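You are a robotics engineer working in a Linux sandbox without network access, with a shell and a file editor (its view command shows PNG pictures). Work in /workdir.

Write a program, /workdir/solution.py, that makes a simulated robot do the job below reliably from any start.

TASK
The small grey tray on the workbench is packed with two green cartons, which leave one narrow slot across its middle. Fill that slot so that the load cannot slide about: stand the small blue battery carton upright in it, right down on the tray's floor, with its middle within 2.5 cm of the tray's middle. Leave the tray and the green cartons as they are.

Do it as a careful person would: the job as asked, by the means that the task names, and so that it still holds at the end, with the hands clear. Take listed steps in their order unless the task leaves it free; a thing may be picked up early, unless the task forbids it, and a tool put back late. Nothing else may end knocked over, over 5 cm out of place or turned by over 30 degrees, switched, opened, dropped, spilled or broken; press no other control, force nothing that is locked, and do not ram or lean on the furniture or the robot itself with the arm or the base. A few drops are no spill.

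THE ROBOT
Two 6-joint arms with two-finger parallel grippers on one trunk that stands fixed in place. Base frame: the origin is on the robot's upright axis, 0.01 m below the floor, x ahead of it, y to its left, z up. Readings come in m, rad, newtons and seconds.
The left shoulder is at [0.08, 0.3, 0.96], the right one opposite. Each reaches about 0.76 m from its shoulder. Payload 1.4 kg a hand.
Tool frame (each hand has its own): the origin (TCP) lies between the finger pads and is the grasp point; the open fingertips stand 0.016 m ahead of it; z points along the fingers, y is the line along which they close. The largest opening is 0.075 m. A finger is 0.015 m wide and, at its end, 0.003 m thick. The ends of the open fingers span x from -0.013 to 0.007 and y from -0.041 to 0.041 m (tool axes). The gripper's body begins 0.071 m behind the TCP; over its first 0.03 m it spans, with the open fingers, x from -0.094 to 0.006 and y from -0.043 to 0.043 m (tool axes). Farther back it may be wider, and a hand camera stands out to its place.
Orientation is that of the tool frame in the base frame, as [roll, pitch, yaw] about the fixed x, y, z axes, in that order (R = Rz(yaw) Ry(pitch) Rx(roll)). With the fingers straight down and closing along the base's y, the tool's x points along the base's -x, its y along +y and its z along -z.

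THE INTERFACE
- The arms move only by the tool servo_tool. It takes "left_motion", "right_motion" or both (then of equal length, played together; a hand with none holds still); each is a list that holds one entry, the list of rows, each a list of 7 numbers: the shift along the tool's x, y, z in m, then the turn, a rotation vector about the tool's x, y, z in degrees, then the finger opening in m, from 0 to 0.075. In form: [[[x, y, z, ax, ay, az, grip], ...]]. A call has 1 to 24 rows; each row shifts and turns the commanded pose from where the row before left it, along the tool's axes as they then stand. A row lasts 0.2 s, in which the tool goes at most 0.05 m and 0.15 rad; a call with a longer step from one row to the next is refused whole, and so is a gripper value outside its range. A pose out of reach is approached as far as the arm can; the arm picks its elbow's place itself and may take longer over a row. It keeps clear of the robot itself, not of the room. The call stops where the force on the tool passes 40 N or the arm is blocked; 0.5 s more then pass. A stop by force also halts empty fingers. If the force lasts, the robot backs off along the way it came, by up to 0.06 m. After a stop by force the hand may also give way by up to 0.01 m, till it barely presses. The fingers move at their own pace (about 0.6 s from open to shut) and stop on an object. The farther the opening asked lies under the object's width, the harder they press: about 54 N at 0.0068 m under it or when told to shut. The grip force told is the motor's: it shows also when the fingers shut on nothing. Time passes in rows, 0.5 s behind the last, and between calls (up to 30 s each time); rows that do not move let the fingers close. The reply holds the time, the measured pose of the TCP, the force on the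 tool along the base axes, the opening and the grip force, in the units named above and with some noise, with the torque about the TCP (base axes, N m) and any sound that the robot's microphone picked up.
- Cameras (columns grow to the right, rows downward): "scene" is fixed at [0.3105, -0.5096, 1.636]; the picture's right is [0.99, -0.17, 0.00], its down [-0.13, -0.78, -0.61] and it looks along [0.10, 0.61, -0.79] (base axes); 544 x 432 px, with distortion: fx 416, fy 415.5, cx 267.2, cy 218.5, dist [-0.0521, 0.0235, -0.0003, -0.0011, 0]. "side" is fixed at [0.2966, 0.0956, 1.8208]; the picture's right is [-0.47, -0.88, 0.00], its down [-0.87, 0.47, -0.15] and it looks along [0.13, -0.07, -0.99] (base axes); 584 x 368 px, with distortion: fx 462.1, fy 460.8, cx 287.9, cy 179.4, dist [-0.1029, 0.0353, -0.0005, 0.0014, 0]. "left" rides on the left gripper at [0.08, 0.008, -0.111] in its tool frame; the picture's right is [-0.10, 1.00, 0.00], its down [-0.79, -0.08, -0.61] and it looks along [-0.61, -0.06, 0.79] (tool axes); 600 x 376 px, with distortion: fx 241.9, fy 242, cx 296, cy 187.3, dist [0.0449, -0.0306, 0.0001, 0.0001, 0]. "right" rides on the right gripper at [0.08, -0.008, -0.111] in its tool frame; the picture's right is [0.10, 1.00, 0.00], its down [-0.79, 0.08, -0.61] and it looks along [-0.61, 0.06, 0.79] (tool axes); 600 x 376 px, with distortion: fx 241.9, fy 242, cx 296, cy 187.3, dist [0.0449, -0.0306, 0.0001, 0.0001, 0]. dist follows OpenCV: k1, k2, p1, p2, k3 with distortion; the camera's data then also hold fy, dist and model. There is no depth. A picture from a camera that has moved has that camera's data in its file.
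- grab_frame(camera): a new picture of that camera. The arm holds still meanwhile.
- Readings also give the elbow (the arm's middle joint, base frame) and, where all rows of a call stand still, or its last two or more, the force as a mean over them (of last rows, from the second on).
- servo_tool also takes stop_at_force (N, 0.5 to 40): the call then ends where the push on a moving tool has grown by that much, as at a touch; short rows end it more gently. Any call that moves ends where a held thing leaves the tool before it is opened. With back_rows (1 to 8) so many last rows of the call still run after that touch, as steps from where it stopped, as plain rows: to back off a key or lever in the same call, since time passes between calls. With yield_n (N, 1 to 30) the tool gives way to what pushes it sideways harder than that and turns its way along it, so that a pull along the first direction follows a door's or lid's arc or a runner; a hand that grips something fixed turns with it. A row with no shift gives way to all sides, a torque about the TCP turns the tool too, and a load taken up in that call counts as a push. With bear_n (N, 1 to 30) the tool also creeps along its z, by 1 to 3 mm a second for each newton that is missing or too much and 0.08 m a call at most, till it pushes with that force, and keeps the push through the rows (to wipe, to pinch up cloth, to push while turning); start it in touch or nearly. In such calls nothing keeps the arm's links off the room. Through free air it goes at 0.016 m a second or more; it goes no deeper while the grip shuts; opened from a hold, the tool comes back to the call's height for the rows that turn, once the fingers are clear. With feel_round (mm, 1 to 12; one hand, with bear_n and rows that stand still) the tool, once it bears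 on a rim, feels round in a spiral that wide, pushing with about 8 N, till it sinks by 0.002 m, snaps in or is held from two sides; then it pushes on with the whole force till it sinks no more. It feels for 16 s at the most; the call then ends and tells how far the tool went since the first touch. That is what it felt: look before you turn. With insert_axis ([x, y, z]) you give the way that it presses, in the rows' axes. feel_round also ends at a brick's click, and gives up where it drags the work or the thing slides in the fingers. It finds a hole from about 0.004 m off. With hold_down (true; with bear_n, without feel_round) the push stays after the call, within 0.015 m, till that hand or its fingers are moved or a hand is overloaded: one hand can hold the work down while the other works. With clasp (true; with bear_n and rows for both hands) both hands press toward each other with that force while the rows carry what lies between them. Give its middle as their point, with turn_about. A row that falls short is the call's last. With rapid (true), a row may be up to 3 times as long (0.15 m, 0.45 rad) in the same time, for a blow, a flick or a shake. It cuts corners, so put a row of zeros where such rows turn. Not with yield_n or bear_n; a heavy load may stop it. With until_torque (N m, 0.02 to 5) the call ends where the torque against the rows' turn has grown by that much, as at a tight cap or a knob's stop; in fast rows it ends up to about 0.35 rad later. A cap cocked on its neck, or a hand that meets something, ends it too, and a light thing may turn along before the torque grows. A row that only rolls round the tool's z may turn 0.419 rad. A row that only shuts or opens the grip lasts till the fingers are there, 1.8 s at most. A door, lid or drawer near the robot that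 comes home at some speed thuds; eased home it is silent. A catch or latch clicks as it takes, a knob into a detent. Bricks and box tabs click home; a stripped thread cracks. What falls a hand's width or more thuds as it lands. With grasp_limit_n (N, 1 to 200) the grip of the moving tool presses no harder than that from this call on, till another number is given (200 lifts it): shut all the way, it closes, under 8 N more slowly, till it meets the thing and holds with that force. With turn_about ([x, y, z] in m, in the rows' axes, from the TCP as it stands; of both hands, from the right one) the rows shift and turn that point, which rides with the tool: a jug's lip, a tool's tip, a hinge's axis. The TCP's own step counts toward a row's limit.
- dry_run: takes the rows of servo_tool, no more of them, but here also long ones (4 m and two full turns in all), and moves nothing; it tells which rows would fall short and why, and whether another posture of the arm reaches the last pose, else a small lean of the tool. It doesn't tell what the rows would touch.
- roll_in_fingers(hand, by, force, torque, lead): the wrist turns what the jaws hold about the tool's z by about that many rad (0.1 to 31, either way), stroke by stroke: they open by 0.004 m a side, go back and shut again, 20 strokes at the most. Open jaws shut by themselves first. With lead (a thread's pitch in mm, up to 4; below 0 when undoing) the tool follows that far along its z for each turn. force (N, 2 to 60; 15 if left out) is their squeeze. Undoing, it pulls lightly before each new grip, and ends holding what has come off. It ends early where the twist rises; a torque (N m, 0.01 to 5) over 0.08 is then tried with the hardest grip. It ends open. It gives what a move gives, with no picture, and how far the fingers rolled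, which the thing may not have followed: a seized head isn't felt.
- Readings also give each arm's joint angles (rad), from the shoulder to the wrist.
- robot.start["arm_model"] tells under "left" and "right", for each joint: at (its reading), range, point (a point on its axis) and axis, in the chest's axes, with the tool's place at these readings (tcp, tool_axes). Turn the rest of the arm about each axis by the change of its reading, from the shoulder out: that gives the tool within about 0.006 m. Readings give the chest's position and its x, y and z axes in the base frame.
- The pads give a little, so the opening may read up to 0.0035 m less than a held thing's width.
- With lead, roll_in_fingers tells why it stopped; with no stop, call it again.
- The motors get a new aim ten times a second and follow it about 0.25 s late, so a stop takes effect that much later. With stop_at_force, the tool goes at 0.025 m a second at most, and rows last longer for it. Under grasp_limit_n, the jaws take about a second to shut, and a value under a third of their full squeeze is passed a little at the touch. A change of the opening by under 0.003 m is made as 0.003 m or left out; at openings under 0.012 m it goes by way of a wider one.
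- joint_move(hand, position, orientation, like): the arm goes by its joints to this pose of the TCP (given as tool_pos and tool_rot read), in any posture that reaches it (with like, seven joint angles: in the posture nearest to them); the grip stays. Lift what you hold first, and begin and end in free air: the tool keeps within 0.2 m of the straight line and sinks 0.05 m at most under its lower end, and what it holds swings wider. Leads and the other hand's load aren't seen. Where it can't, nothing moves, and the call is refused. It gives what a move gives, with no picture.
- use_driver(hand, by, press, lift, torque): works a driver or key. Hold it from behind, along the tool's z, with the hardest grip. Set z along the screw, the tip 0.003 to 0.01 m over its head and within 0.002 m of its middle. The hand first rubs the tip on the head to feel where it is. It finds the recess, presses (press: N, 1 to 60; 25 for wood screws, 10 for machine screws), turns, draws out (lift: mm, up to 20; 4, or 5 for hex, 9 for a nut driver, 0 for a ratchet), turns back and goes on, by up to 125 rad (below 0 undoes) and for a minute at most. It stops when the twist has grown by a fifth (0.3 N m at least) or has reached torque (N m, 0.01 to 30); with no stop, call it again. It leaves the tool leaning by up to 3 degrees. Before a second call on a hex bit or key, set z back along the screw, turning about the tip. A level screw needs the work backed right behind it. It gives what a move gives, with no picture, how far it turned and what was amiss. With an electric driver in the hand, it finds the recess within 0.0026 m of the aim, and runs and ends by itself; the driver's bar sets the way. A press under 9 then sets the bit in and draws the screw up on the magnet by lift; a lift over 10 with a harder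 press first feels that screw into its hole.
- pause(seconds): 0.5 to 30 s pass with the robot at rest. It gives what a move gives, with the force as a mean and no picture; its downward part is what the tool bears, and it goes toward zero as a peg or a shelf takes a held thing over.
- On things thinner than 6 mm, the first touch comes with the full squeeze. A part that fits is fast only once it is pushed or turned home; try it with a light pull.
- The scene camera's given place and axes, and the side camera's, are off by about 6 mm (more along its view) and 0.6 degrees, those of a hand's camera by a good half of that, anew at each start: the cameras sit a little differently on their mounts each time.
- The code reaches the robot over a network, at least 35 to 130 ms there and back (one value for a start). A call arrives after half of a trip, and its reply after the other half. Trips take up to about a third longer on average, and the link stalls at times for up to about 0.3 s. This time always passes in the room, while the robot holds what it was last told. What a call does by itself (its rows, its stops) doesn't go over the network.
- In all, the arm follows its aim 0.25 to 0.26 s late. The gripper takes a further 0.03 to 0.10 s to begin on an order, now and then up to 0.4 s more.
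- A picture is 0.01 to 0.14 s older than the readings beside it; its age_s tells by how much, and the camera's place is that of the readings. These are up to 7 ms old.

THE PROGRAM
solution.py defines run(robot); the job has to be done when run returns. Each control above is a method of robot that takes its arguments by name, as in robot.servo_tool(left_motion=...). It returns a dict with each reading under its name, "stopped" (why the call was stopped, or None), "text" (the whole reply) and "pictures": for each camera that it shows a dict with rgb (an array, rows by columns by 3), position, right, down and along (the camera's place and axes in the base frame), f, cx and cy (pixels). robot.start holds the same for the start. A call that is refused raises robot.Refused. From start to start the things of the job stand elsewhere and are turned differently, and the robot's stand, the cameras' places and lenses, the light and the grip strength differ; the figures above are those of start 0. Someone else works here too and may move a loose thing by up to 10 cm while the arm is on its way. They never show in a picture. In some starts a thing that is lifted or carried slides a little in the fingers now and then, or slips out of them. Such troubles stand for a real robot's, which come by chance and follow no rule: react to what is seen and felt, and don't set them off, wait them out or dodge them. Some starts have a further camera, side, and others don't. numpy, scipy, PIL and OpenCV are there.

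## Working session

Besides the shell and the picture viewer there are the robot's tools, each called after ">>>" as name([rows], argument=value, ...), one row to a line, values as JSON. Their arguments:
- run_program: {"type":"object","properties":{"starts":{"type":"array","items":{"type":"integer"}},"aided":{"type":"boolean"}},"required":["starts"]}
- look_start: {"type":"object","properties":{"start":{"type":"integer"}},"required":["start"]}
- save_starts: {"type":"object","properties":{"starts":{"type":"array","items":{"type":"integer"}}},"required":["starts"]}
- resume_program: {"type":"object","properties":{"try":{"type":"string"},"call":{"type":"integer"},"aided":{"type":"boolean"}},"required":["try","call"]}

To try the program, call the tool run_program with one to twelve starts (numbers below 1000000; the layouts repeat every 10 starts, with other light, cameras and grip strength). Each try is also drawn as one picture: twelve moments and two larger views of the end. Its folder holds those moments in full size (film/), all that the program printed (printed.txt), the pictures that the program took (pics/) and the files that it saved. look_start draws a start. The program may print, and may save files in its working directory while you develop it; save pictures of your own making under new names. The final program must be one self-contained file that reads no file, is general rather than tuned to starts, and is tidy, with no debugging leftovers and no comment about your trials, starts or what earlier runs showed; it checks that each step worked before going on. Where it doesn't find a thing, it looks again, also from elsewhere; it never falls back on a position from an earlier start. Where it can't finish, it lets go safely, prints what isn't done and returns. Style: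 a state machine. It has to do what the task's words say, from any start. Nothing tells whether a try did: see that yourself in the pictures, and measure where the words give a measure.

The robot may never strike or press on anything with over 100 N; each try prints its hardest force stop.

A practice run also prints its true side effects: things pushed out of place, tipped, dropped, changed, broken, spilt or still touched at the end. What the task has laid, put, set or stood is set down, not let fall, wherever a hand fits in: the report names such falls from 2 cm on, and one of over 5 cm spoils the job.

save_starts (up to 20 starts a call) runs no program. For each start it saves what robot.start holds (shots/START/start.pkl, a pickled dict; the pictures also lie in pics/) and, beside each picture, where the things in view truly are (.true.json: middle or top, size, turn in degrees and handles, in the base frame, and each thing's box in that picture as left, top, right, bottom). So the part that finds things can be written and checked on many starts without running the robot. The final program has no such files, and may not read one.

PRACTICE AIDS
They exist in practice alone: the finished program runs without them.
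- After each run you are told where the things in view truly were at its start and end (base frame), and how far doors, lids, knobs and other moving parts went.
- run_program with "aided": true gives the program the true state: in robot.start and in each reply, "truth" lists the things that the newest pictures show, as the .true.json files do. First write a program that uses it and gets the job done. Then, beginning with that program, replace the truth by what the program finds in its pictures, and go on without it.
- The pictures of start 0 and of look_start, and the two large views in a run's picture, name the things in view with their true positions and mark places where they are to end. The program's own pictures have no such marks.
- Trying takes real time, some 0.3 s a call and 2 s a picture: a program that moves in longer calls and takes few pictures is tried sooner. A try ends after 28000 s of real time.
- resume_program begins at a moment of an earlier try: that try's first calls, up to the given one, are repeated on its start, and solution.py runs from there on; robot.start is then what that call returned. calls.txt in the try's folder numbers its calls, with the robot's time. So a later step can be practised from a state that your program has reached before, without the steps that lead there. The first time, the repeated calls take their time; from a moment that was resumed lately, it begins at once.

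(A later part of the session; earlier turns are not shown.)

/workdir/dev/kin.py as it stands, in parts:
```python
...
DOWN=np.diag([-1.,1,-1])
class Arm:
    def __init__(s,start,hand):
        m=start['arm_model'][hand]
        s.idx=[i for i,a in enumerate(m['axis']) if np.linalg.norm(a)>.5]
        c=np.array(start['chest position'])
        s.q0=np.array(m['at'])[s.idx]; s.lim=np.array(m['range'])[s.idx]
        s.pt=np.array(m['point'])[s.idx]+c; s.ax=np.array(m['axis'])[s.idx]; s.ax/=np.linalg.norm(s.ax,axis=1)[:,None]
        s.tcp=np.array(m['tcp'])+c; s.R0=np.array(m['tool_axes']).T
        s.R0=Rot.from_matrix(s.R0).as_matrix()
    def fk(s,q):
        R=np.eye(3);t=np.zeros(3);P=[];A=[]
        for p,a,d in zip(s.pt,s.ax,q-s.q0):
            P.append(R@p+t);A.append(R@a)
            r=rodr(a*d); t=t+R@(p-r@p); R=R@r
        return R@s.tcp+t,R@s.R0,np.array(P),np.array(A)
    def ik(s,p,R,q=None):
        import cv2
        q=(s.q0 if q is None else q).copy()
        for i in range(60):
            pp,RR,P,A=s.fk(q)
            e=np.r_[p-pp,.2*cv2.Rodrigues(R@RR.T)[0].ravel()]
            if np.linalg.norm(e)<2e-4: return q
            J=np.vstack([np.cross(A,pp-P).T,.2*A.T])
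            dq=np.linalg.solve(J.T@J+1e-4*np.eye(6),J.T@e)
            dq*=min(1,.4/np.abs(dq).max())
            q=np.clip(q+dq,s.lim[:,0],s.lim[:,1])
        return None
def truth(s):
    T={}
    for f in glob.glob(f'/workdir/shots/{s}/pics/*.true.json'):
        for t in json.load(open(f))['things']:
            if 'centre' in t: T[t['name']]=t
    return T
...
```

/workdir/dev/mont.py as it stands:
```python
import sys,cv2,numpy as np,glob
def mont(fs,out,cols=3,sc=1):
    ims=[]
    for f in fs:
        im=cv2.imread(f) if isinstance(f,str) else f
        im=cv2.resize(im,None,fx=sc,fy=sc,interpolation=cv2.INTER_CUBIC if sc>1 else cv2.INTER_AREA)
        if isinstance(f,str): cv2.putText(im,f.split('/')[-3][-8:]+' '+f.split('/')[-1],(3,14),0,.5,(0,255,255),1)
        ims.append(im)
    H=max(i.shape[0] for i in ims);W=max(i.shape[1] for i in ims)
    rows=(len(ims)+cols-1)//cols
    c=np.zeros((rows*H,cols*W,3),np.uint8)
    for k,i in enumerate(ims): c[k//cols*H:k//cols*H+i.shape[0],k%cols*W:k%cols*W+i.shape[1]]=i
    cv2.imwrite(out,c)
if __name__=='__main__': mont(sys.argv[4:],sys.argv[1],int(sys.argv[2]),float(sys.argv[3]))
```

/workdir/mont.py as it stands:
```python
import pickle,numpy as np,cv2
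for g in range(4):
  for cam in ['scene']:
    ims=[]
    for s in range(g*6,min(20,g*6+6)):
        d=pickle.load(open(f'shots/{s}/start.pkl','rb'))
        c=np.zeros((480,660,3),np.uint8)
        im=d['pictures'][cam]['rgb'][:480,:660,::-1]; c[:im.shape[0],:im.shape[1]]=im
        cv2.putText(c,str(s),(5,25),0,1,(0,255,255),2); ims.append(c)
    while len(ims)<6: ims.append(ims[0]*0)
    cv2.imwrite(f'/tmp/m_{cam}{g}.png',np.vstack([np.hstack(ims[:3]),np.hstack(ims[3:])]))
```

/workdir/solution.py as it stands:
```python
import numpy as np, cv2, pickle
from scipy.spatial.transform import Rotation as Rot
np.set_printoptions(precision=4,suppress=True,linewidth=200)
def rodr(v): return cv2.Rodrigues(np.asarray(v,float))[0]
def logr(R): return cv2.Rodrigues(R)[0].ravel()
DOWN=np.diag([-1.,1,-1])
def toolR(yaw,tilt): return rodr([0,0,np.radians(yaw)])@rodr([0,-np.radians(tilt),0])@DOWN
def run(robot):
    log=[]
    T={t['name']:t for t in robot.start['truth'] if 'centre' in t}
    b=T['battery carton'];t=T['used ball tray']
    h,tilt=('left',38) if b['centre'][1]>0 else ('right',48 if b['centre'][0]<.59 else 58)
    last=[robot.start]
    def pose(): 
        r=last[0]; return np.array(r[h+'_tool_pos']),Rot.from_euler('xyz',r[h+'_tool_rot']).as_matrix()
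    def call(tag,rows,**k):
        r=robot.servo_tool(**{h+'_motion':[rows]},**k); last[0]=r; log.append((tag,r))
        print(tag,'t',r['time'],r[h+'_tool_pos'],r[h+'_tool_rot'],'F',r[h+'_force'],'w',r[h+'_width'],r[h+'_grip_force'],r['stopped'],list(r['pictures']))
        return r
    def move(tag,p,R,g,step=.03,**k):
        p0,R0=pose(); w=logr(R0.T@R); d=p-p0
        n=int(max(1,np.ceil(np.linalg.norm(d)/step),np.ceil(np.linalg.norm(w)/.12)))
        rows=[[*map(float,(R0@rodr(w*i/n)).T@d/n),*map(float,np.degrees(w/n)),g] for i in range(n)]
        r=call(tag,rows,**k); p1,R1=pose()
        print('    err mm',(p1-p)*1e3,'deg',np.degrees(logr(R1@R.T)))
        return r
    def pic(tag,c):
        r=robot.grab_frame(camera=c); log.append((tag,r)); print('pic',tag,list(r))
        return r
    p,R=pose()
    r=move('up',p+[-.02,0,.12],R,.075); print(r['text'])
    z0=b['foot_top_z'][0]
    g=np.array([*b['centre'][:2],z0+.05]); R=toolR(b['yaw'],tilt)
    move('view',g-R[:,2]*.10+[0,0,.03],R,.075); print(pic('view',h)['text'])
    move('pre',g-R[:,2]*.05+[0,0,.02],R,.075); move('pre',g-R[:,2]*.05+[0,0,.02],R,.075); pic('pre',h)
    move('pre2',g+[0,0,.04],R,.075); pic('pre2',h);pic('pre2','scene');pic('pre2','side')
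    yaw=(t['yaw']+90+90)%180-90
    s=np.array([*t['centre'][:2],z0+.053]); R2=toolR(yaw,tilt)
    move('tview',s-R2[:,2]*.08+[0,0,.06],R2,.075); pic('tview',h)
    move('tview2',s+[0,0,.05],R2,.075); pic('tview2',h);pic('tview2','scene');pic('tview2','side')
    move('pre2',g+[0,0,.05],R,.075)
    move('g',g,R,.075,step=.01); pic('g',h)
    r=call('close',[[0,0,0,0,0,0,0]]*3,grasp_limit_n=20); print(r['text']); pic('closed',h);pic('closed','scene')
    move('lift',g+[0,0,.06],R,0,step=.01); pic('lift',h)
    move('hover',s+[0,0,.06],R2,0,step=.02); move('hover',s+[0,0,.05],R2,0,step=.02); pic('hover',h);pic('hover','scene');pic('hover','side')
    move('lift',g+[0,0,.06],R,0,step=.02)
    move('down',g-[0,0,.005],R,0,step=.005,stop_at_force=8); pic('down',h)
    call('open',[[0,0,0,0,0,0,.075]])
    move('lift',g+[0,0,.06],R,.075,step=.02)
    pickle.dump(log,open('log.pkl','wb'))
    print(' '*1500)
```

View /tmp/a.png

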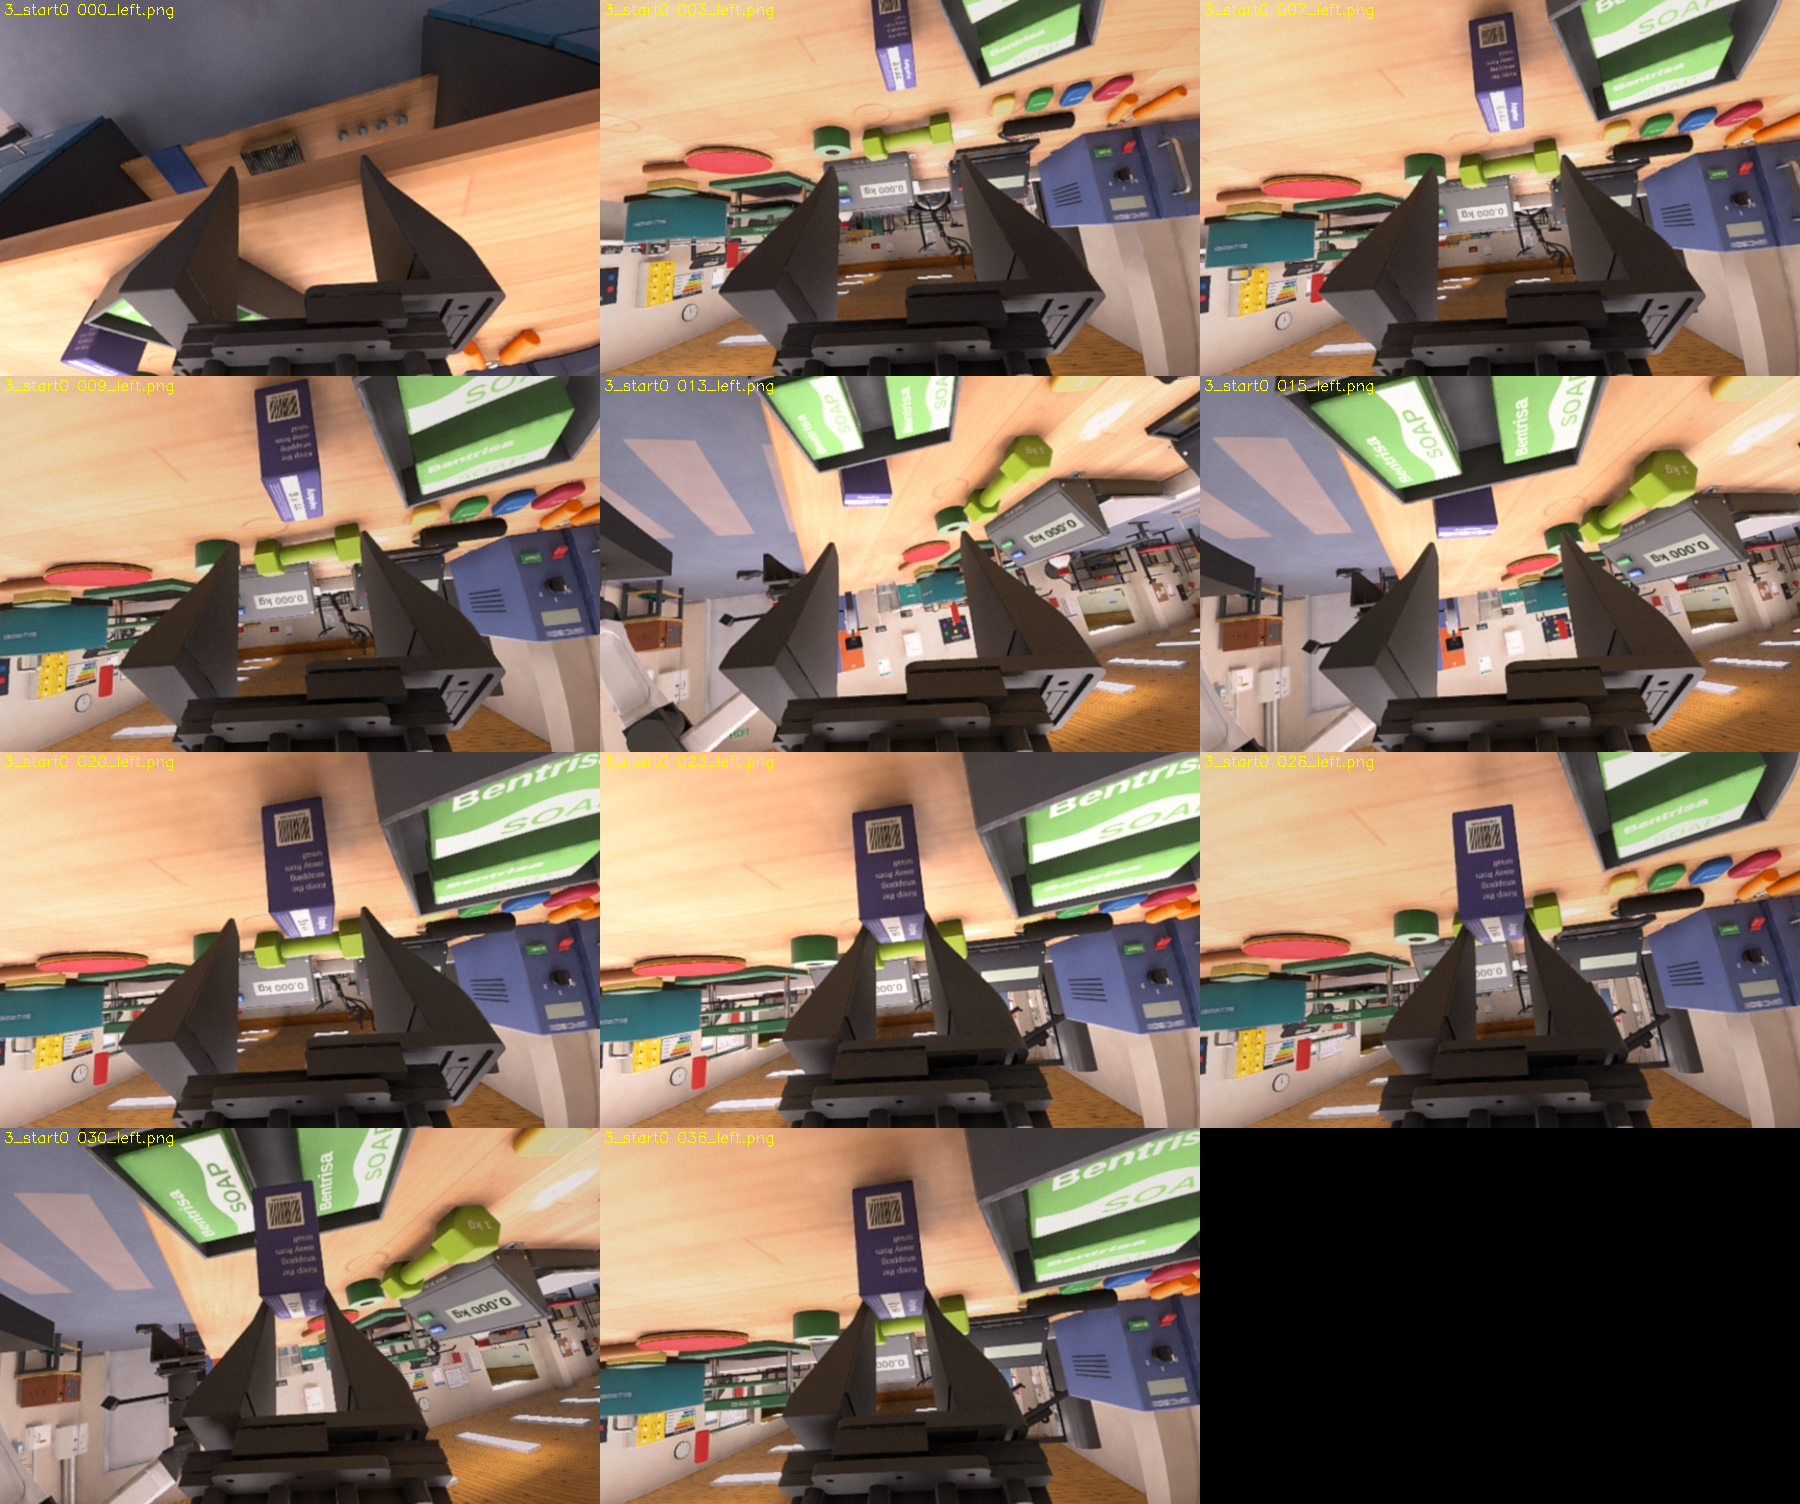

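View /tmp/b.png

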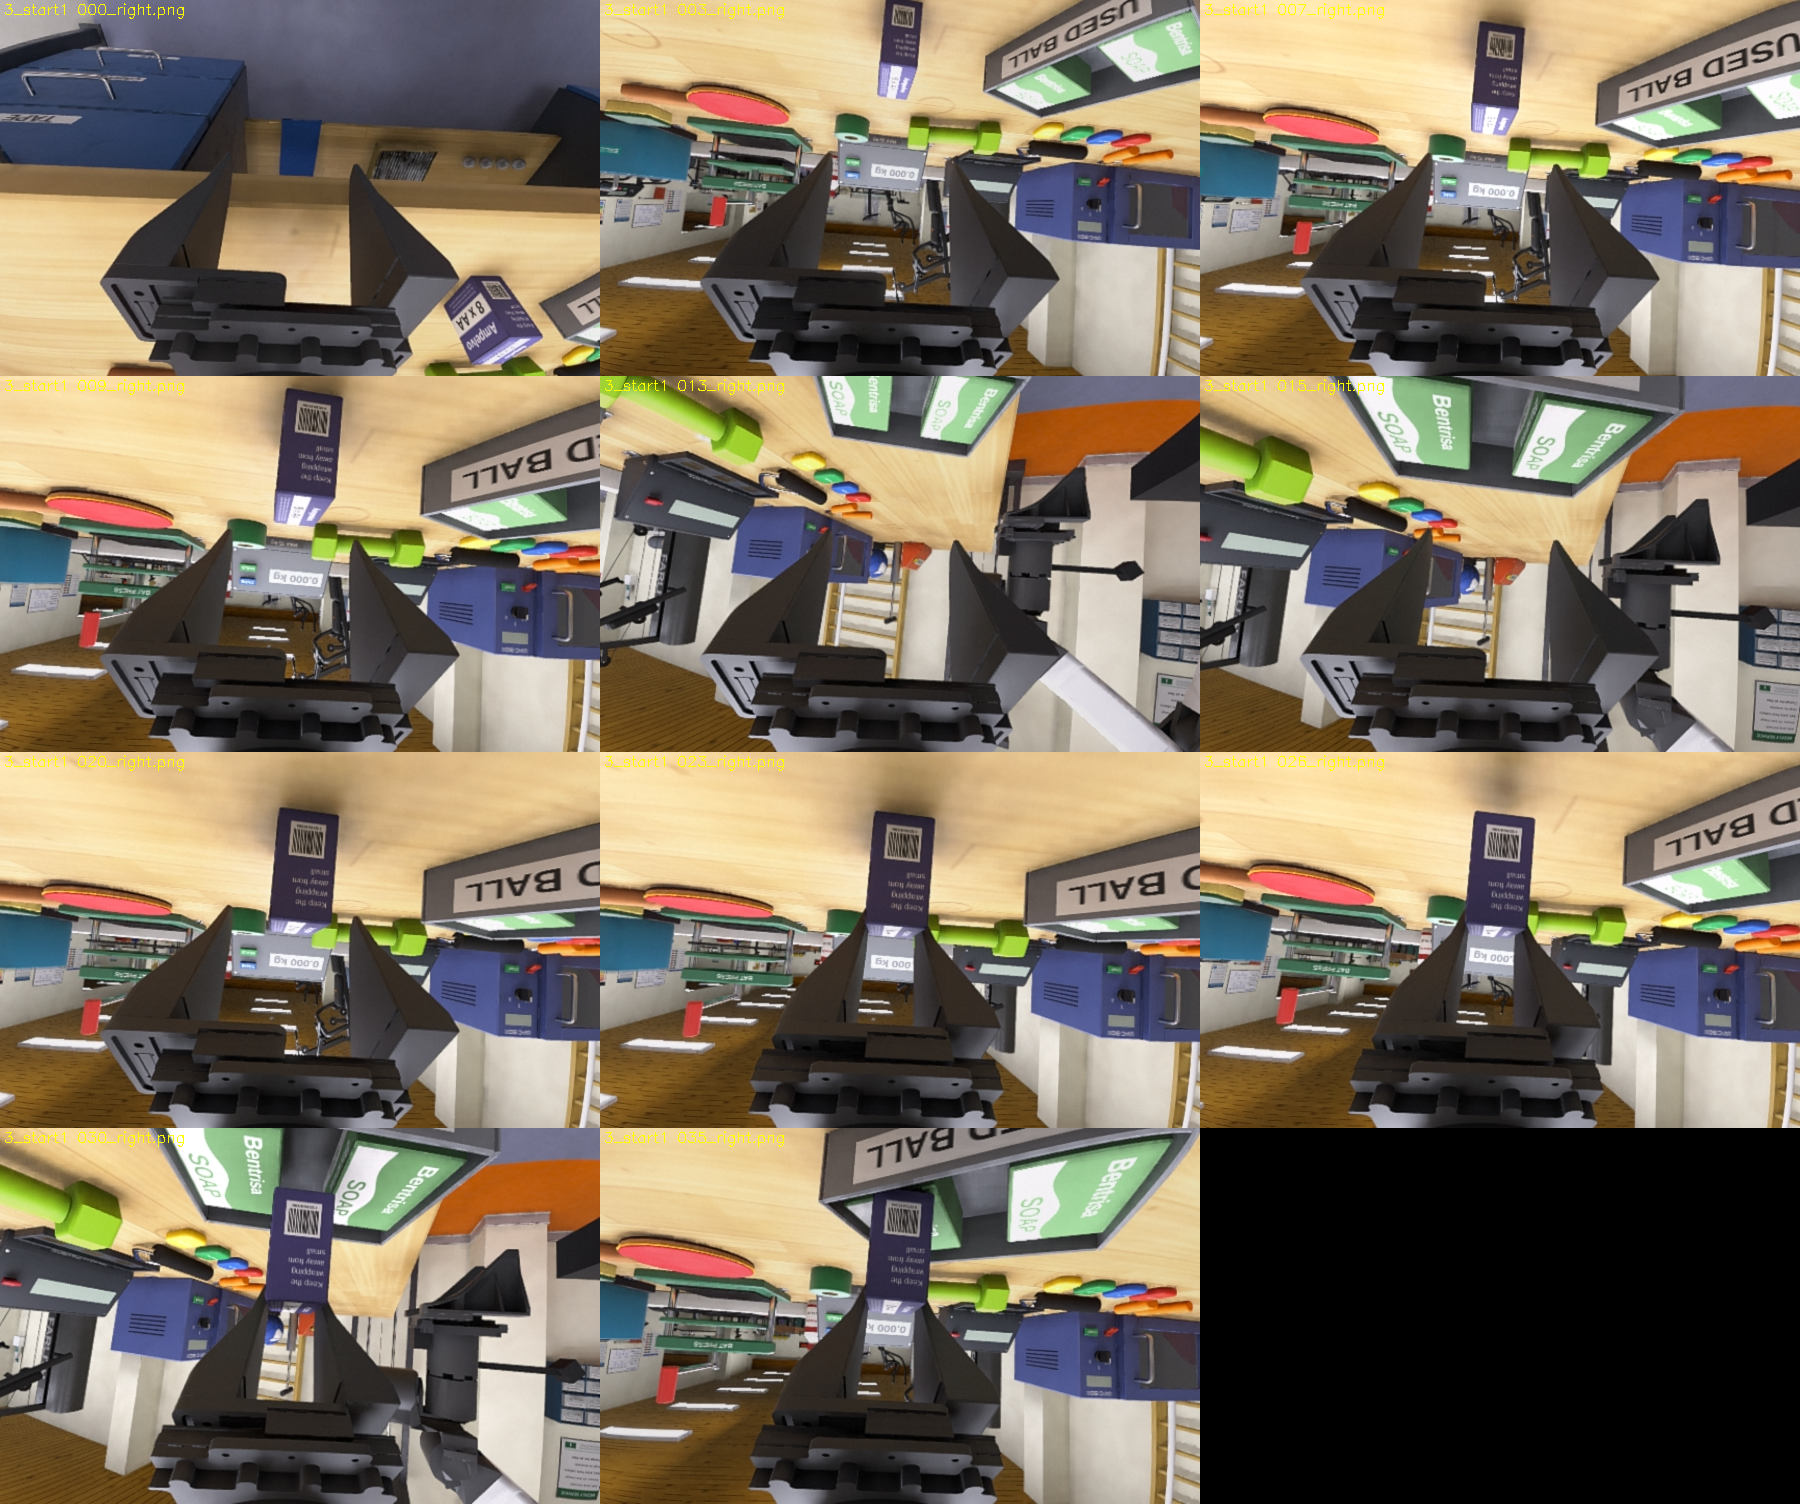

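View /tmp/c.png

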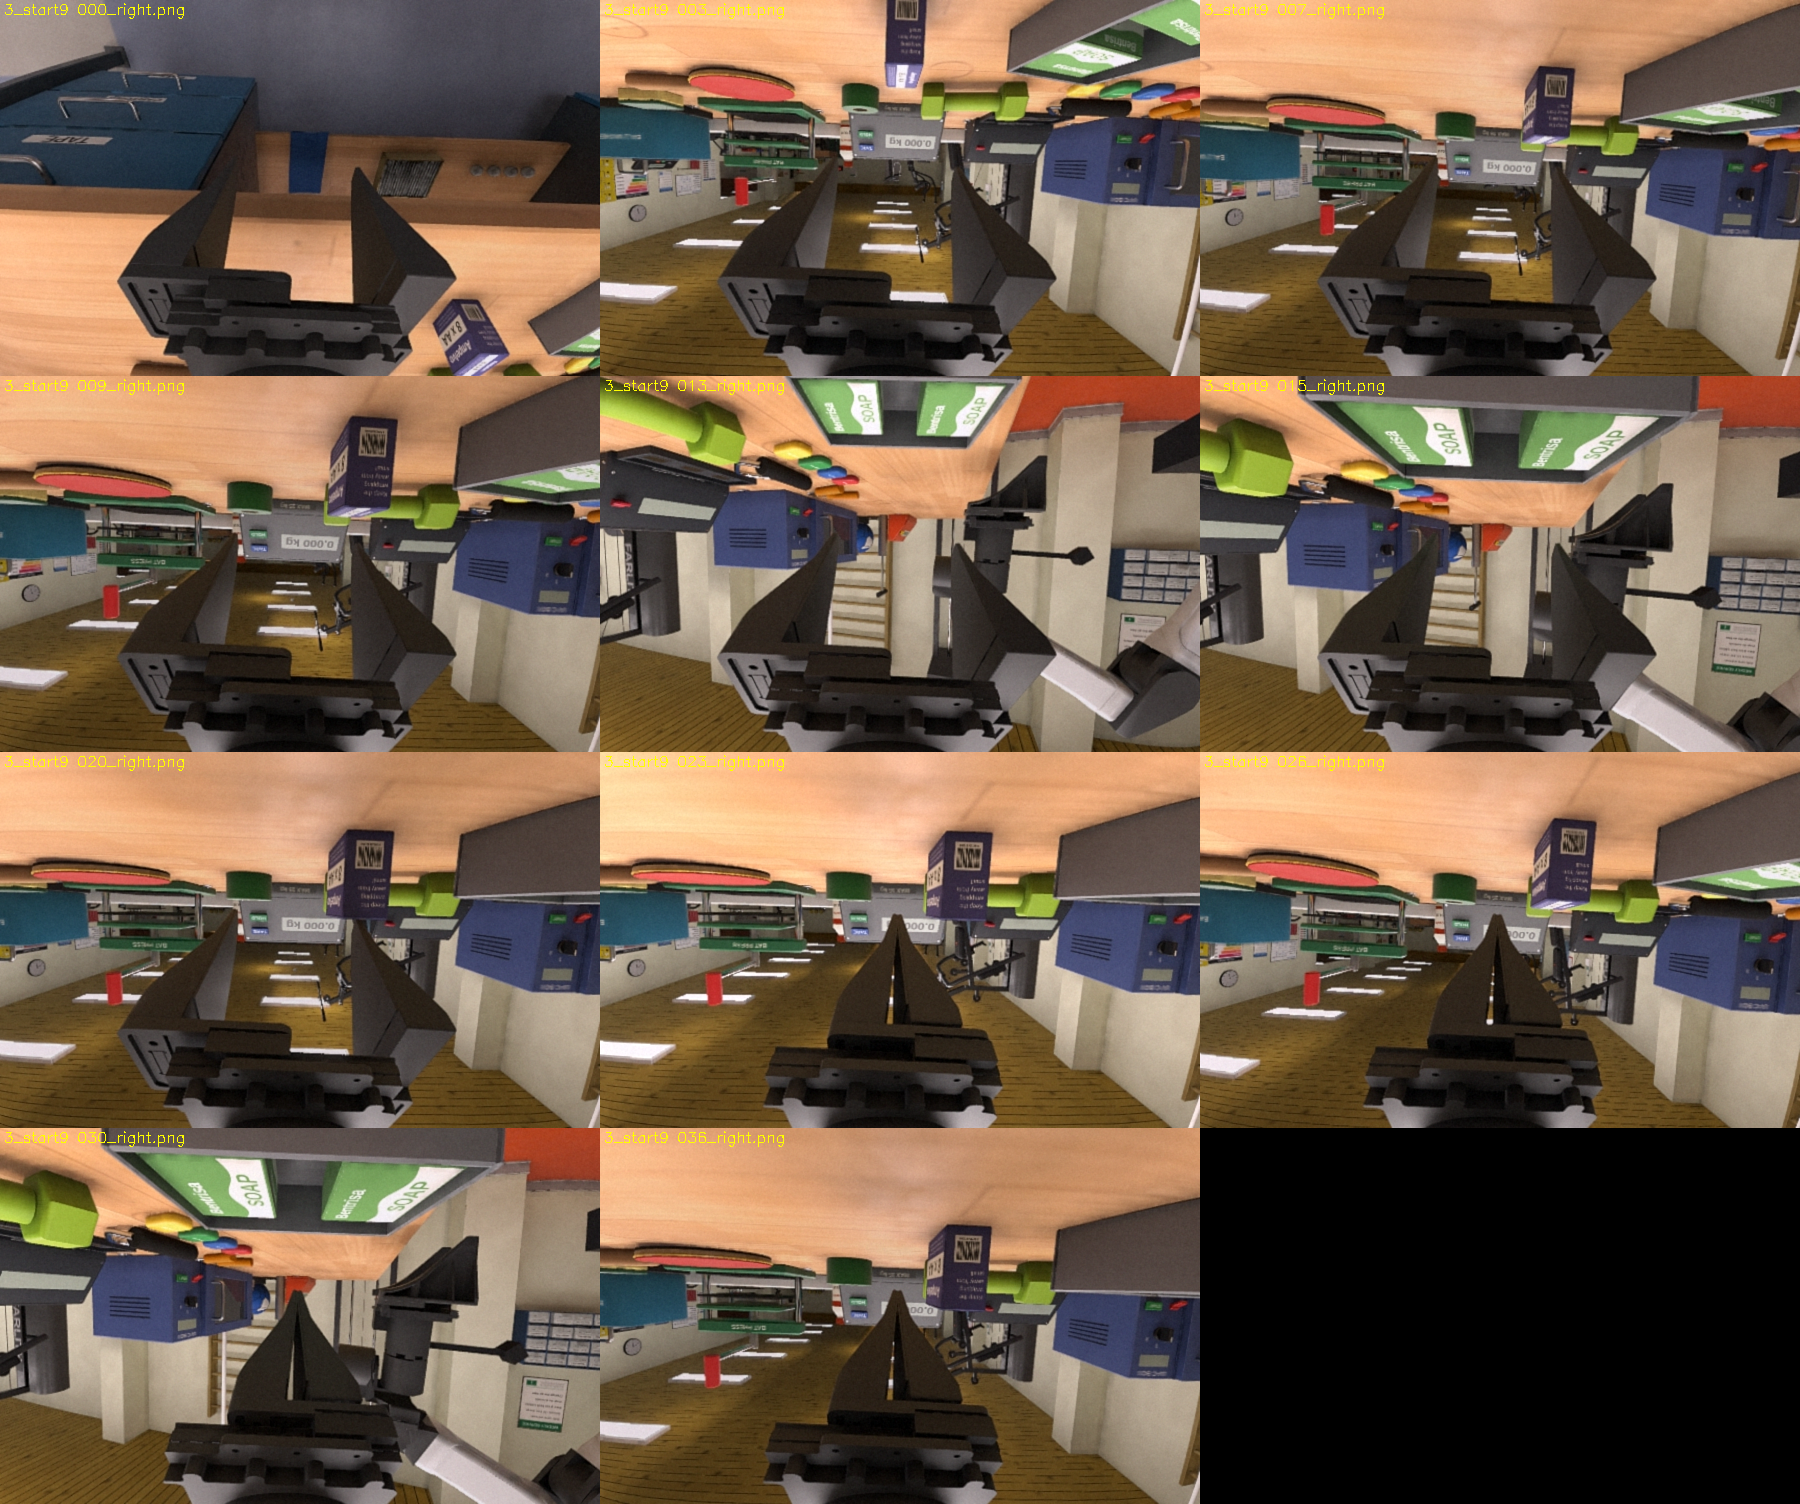

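View /workdir/runs/003_start1/film.png

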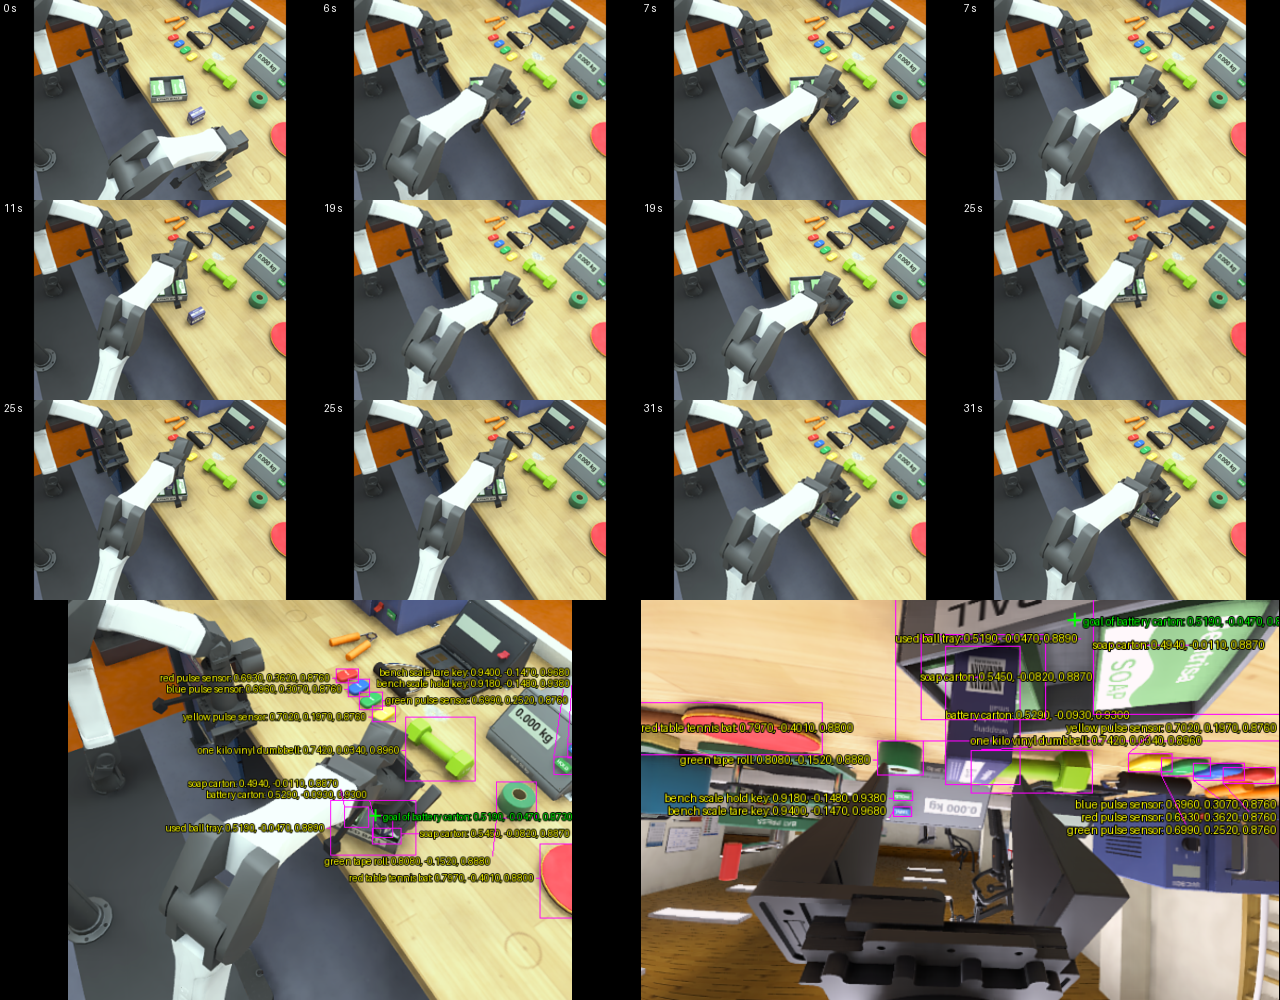

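>>> save_starts(starts=[20,21,22,23,24,25,26,27,28,29,30,31,32,33,34,35,36,37,38,39])

```text
shots/20: start.pkl, pics/000_scene.true.json, pics/000_right.true.json, pics/000_left.true.json, pics/000_side.true.json
shots/21: start.pkl, pics/000_scene.true.json, pics/000_right.true.json, pics/000_left.true.json, pics/000_side.true.json
shots/22: start.pkl, pics/000_scene.true.json, pics/000_right.true.json, pics/000_left.true.json, pics/000_side.true.json
shots/23: start.pkl, pics/000_scene.true.json, pics/000_right.true.json, pics/000_left.true.json, pics/000_side.true.json
shots/24: start.pkl, pics/000_scene.true.json, pics/000_right.true.json, pics/000_left.true.json, pics/000_side.true.json
shots/25: start.pkl, pics/000_scene.true.json, pics/000_right.true.json, pics/000_left.true.json, pics/000_side.true.json
shots/26: start.pkl, pics/000_scene.true.json, pics/000_right.true.json, pics/000_left.true.json, pics/000_side.true.json
shots/27: start.pkl, pics/000_scene.true.json, pics/000_right.true.json, pics/000_left.true.json, pics/000_side.true.json
shots/28: start.pkl, pics/000_scene.true.json, pics/000_right.true.json, pics/000_left.true.json, pics/000_side.true.json
shots/29: start.pkl, pics/000_scene.true.json, pics/000_right.true.json, pics/000_left.true.json, pics/000_side.true.json
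shots/30: start.pkl, pics/000_scene.true.json, pics/000_right.true.json, pics/000_left.true.json, pics/000_side.true.json
shots/31: start.pkl, pics/000_scene.true.json, pics/000_right.true.json, pics/000_left.true.json, pics/000_side.true.json
shots/32: start.pkl, pics/000_scene.true.json, pics/000_right.true.json, pics/000_left.true.json, pics/000_side.true.json
shots/33: start.pkl, pics/000_scene.true.json, pics/000_right.true.json, pics/000_left.true.json, pics/000_side.true.json
shots/34: start.pkl, pics/000_scene.true.json, pics/000_right.true.json, pics/000_left.true.json, pics/000_side.true.json
shots/35: start.pkl, pics/000_scene.true.json, pics/000_right.true.json, pics/000_left.true.json, pics/000_side.true.json
shots/36: start.pkl, pics/000_scene.true.json, pics/000_right.true.json, pics/000_left.true.json, pics/000_side.true.json
shots/37: start.pkl, pics/000_scene.true.json, pics/000_right.true.json, pics/000_left.true.json, pics/000_side.true.json
shots/38: start.pkl, pics/000_scene.true.json, pics/000_right.true.json, pics/000_left.true.json, pics/000_side.true.json
shots/39: start.pkl, pics/000_scene.true.json, pics/000_right.true.json, pics/000_left.true.json, pics/000_side.true.json
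```

>>> save_starts(starts=[40,41,42,43,44,45,46,47,48,49,50,51,52,53,54,55,56,57,58,59])

```text
shots/40: start.pkl, pics/000_scene.true.json, pics/000_right.true.json, pics/000_left.true.json, pics/000_side.true.json
shots/41: start.pkl, pics/000_scene.true.json, pics/000_right.true.json, pics/000_left.true.json, pics/000_side.true.json
shots/42: start.pkl, pics/000_scene.true.json, pics/000_right.true.json, pics/000_left.true.json, pics/000_side.true.json
shots/43: start.pkl, pics/000_scene.true.json, pics/000_right.true.json, pics/000_left.true.json, pics/000_side.true.json
shots/44: start.pkl, pics/000_scene.true.json, pics/000_right.true.json, pics/000_left.true.json, pics/000_side.true.json
shots/45: start.pkl, pics/000_scene.true.json, pics/000_right.true.json, pics/000_left.true.json, pics/000_side.true.json
shots/46: start.pkl, pics/000_scene.true.json, pics/000_right.true.json, pics/000_left.true.json, pics/000_side.true.json
shots/47: start.pkl, pics/000_scene.true.json, pics/000_right.true.json, pics/000_left.true.json, pics/000_side.true.json
shots/48: start.pkl, pics/000_scene.true.json, pics/000_right.true.json, pics/000_left.true.json, pics/000_side.true.json
shots/49: start.pkl, pics/000_scene.true.json, pics/000_right.true.json, pics/000_left.true.json, pics/000_side.true.json
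shots/50: start.pkl, pics/000_scene.true.json, pics/000_right.true.json, pics/000_left.true.json, pics/000_side.true.json
shots/51: start.pkl, pics/000_scene.true.json, pics/000_right.true.json, pics/000_left.true.json, pics/000_side.true.json
shots/52: start.pkl, pics/000_scene.true.json, pics/000_right.true.json, pics/000_left.true.json, pics/000_side.true.json
shots/53: start.pkl, pics/000_scene.true.json, pics/000_right.true.json, pics/000_left.true.json, pics/000_side.true.json
shots/54: start.pkl, pics/000_scene.true.json, pics/000_right.true.json, pics/000_left.true.json, pics/000_side.true.json
shots/55: start.pkl, pics/000_scene.true.json, pics/000_right.true.json, pics/000_left.true.json, pics/000_side.true.json
shots/56: start.pkl, pics/000_scene.true.json, pics/000_right.true.json, pics/000_left.true.json, pics/000_side.true.json
shots/57: start.pkl, pics/000_scene.true.json, pics/000_right.true.json, pics/000_left.true.json, pics/000_side.true.json
shots/58: start.pkl, pics/000_scene.true.json, pics/000_right.true.json, pics/000_left.true.json, pics/000_side.true.json
shots/59: start.pkl, pics/000_scene.true.json, pics/000_right.true.json, pics/000_left.true.json, pics/000_side.true.json
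```

```bash
cd /workdir/dev; cat > colstat.py <<'E'
from kin import *
import cv2
def proj(p,P):
    R=np.array([p['right'],p['down'],p['along']]); X=(P-p['position'])@R.T
    K=np.array([[p['f'],0,p['cx']],[0,p['fy'],p['cy']],[0,0,1]])
    return cv2.projectPoints(X,np.zeros(3),np.zeros(3),K,p['dist'])[0][:,0]
tiles={'battery carton':[],'used ball tray':[],'blue pulse sensor':[]}
ns=0
for s in range(60):
    d=pickle.load(open(f'../shots/{s}/start.pkl','rb'));T=truth(s)
    ns+='side' in d['pictures']
    for c in('scene','side'):
        if c not in d['pictures']: continue
        p=d['pictures'][c]
        for n,r in(('battery carton',.05),('used ball tray',.1),('blue pulse sensor',.05)):
            if n not in T: continue
            P=np.array([T[n]['centre']]);u=proj(p,P)[0]; k=int(r*p['f']/np.linalg.norm(P-p['position']))
            tiles[n].append(cv2.resize(cv2.getRectSubPix(p['rgb'],(2*k,2*k),tuple(u)),(64,64),interpolation=cv2.INTER_CUBIC)[:,:,::-1])
print(ns,{tuple(truth(s)['battery carton']['size']) for s in range(60)},[truth(s)['battery carton']['foot_top_z'][0] for s in range(60)])
from mont import mont
mont(tiles['battery carton'][:120]+tiles['used ball tray'][:120]+tiles['blue pulse sensor'][:48],'/tmp/a.png',24,1)
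E
python3 colstat.py; python3 -c "import matplotlib; print(matplotlib.__version__)"
```

```text
60 {(0.06, 0.03, 0.055)} [0.87, 0.869, 0.868, 0.862, 0.864, 0.852, 0.855, 0.867, 0.866, 0.856, 0.862, 0.854, 0.857, 0.856, 0.862, 0.868, 0.853, 0.855, 0.85, 0.853, 0.863, 0.86, 0.86, 0.86, 0.858, 0.859, 0.852, 0.85, 0.851, 0.86, 0.851, 0.853, 0.87, 0.851, 0.851, 0.855, 0.862, 0.864, 0.862, 0.868, 0.868, 0.851, 0.855, 0.869, 0.866, 0.856, 0.868, 0.855, 0.868, 0.858, 0.867, 0.855, 0.866, 0.862, 0.856, 0.858, 0.857, 0.852, 0.851, 0.855]Traceback (most recent call last):
  File "<string>", line 1, in <module>
    import matplotlib; print(matplotlib.__version__)
    ^^^^^^^^^^^^^^^^^
ModuleNotFoundError: No module named 'matplotlib'
```

View /tmp/a.png

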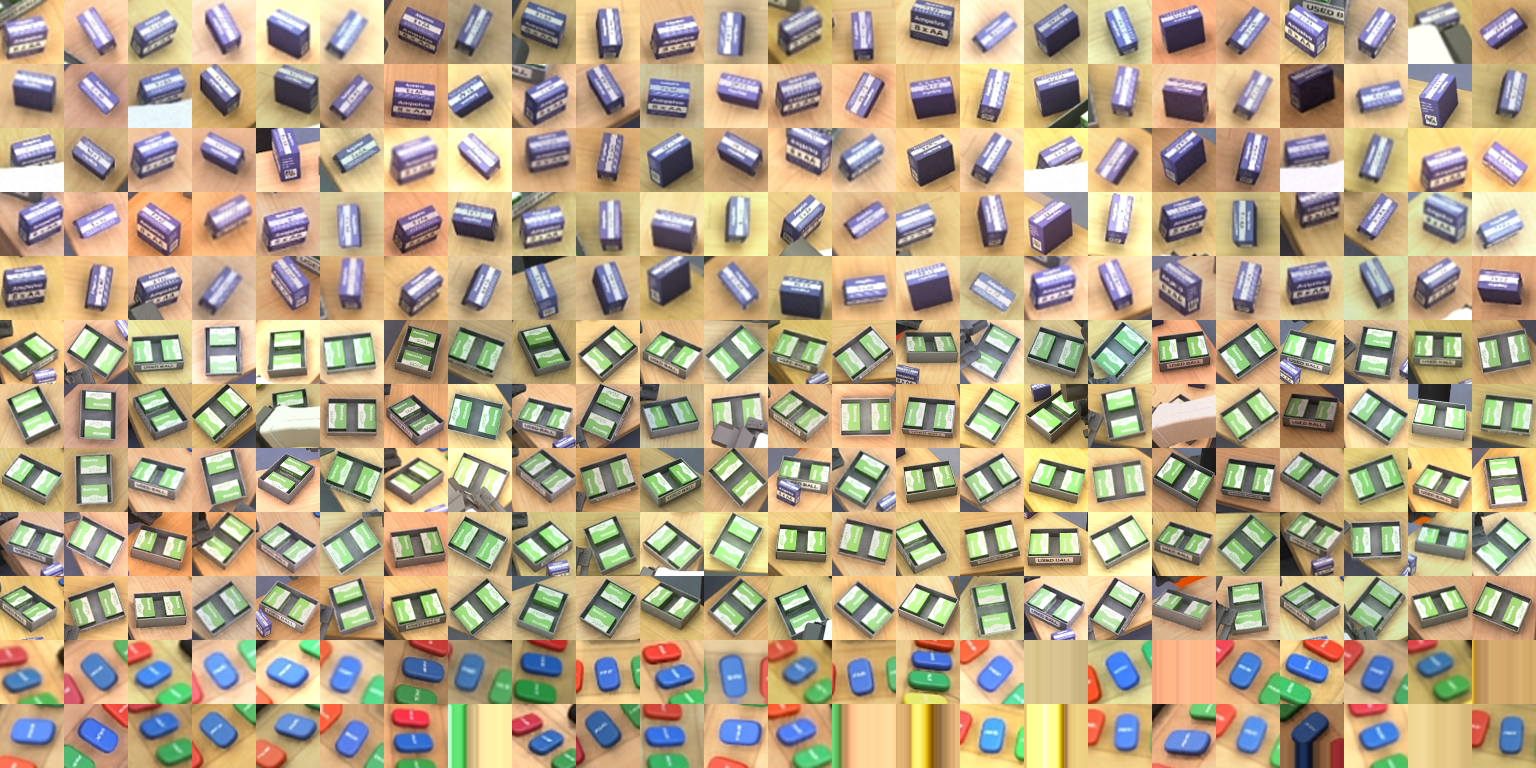

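```bash
cd /workdir; python3 - <<'E'
k=open('dev/kin.py').read()
arm=k[k.index('class Arm'):k.index('def truth')]
s='''import numpy as np, cv2, pickle
from scipy.spatial.transform import Rotation as Rot
np.set_printoptions(precision=4,suppress=True,linewidth=200)
def rodr(v): return cv2.Rodrigues(np.asarray(v,float))[0]
def logr(R): return cv2.Rodrigues(R)[0].ravel()
DOWN=np.diag([-1.,1,-1])
def toolR(yaw,tilt): return rodr([0,0,np.radians(yaw)])@rodr([0,-np.radians(tilt),0])@DOWN
'''+arm+'''
def run(robot):
    log=[];T={}
    def upd(r):
        T.update({t['name']:t for t in r['truth'] if 'centre' in t})
    upd(robot.start)
    t=T['used ball tray']
    h,tilt={29:('left',36),-22:('right',47),133:('right',47),-85:('right',54),124:('right',52),-49:('left',58),-50:('left',35),-152:('left',36),-60:('left',42),165:('right',58)}[int(t['yaw'])]
    arm=Arm(robot.start,h)
    last=[robot.start]
    def pose(): 
        r=last[0]; return np.array(r[h+'_tool_pos']),Rot.from_euler('xyz',r[h+'_tool_rot']).as_matrix()
    def call(tag,rows,**k):
        r=robot.servo_tool(**{h+'_motion':[rows]},**k); last[0]=r; r['rows']=rows; log.append((tag,r))
        return r
    def rowsto(p0,R0,p,R,g,step):
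        w=logr(R0.T@R); d=p-p0
        n=min(24,int(max(1,np.ceil(np.linalg.norm(d)/step),np.ceil(np.linalg.norm(w)/.12))))
        return [[*map(float,(R0@rodr(w*i/n)).T@d/n),*map(float,np.degrees(w/n)),g] for i in range(n)]
    def move(tag,p,R,g,step=.03,n=2,**k):
        for i in range(n): r=call(tag,rowsto(*pose(),p,R,g,step),**k)
        return r
    def pic(tag,c):
        r=robot.grab_frame(camera=c); log.append((tag,r)); upd(r)
        return r
    def G():
        b=T['battery carton']
        return np.array([*b['centre'][:2],z0+.05]),toolR(b['yaw'],tilt)
    def S():
        t=T['used ball tray']
        return np.array([*t['centre'][:2],z0+.053]),toolR((t['yaw']+180)%180-90,tilt)
    log.append(('start',robot.start))
    z0=t['foot_top_z'][0]
    p,R=pose()
    move('up',p+[-.02,0,.12],R,.075,n=1)
    g,R=G();move('view',g-toolR(0,90)[:,2]*.12+[0,0,.08],R,.075); pic('view',h)
    g,R=G();move('pre',g-R[:,2]*.05+[0,0,.02],R,.075); pic('pre',h)
    g,R=G();move('pre2',g+[0,0,.04],R,.075); pic('pre2',h)
    g,R=G();move('g',g,R,.075,step=.01); pic('g',h)
    r=call('close',[[0,0,0,0,0,0,0]],grasp_limit_n=20); pic('closed',h)
    move('lift',g+[0,0,.08],R,0,step=.01); pic('lift',h)
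    s,R2=S();move('hover',s+[0,0,.08],R2,0,step=.02); pic('hover',h)
    if t['yaw'] in(29,-22,165):
        q=np.array(last[0][h+'_joint angles'])[arm.idx]
        sg=np.array([1,-1,-1,-1,1,1])
        for d in [1]*8+[-1]*14+[1]*14:
            q2=q+d*sg*.004
            call('play%d'%d,rowsto(*arm.fk(q)[:2],*arm.fk(q2)[:2],0,.03)); q=q2
    s,R2=S();move('hover2',s+[0,0,.055],R2,0,step=.01); pic('hover2',h)
    s,R2=S();move('hover3',s+[0,0,.042],R2,0,step=.01); pic('hover3',h)
    move('in',s+[0,0,.02],R2,0,step=.004,n=1,stop_at_force=10); pic('in',h)
    move('in2',s+[0,0,.0],R2,0,step=.004,n=1,stop_at_force=10); pic('in2',h)
    call('open',[[0,0,0,0,0,0,.05]]); pic('open',h)
    move('back',s-R2[:,2]*.04+[0,0,.03],R2,.05,step=.02); pic('back',h)
    pickle.dump((h,log),open('log.pkl','wb'))
'''
open('solution.py','w').write(s)
E
```

```text
(no output)
```

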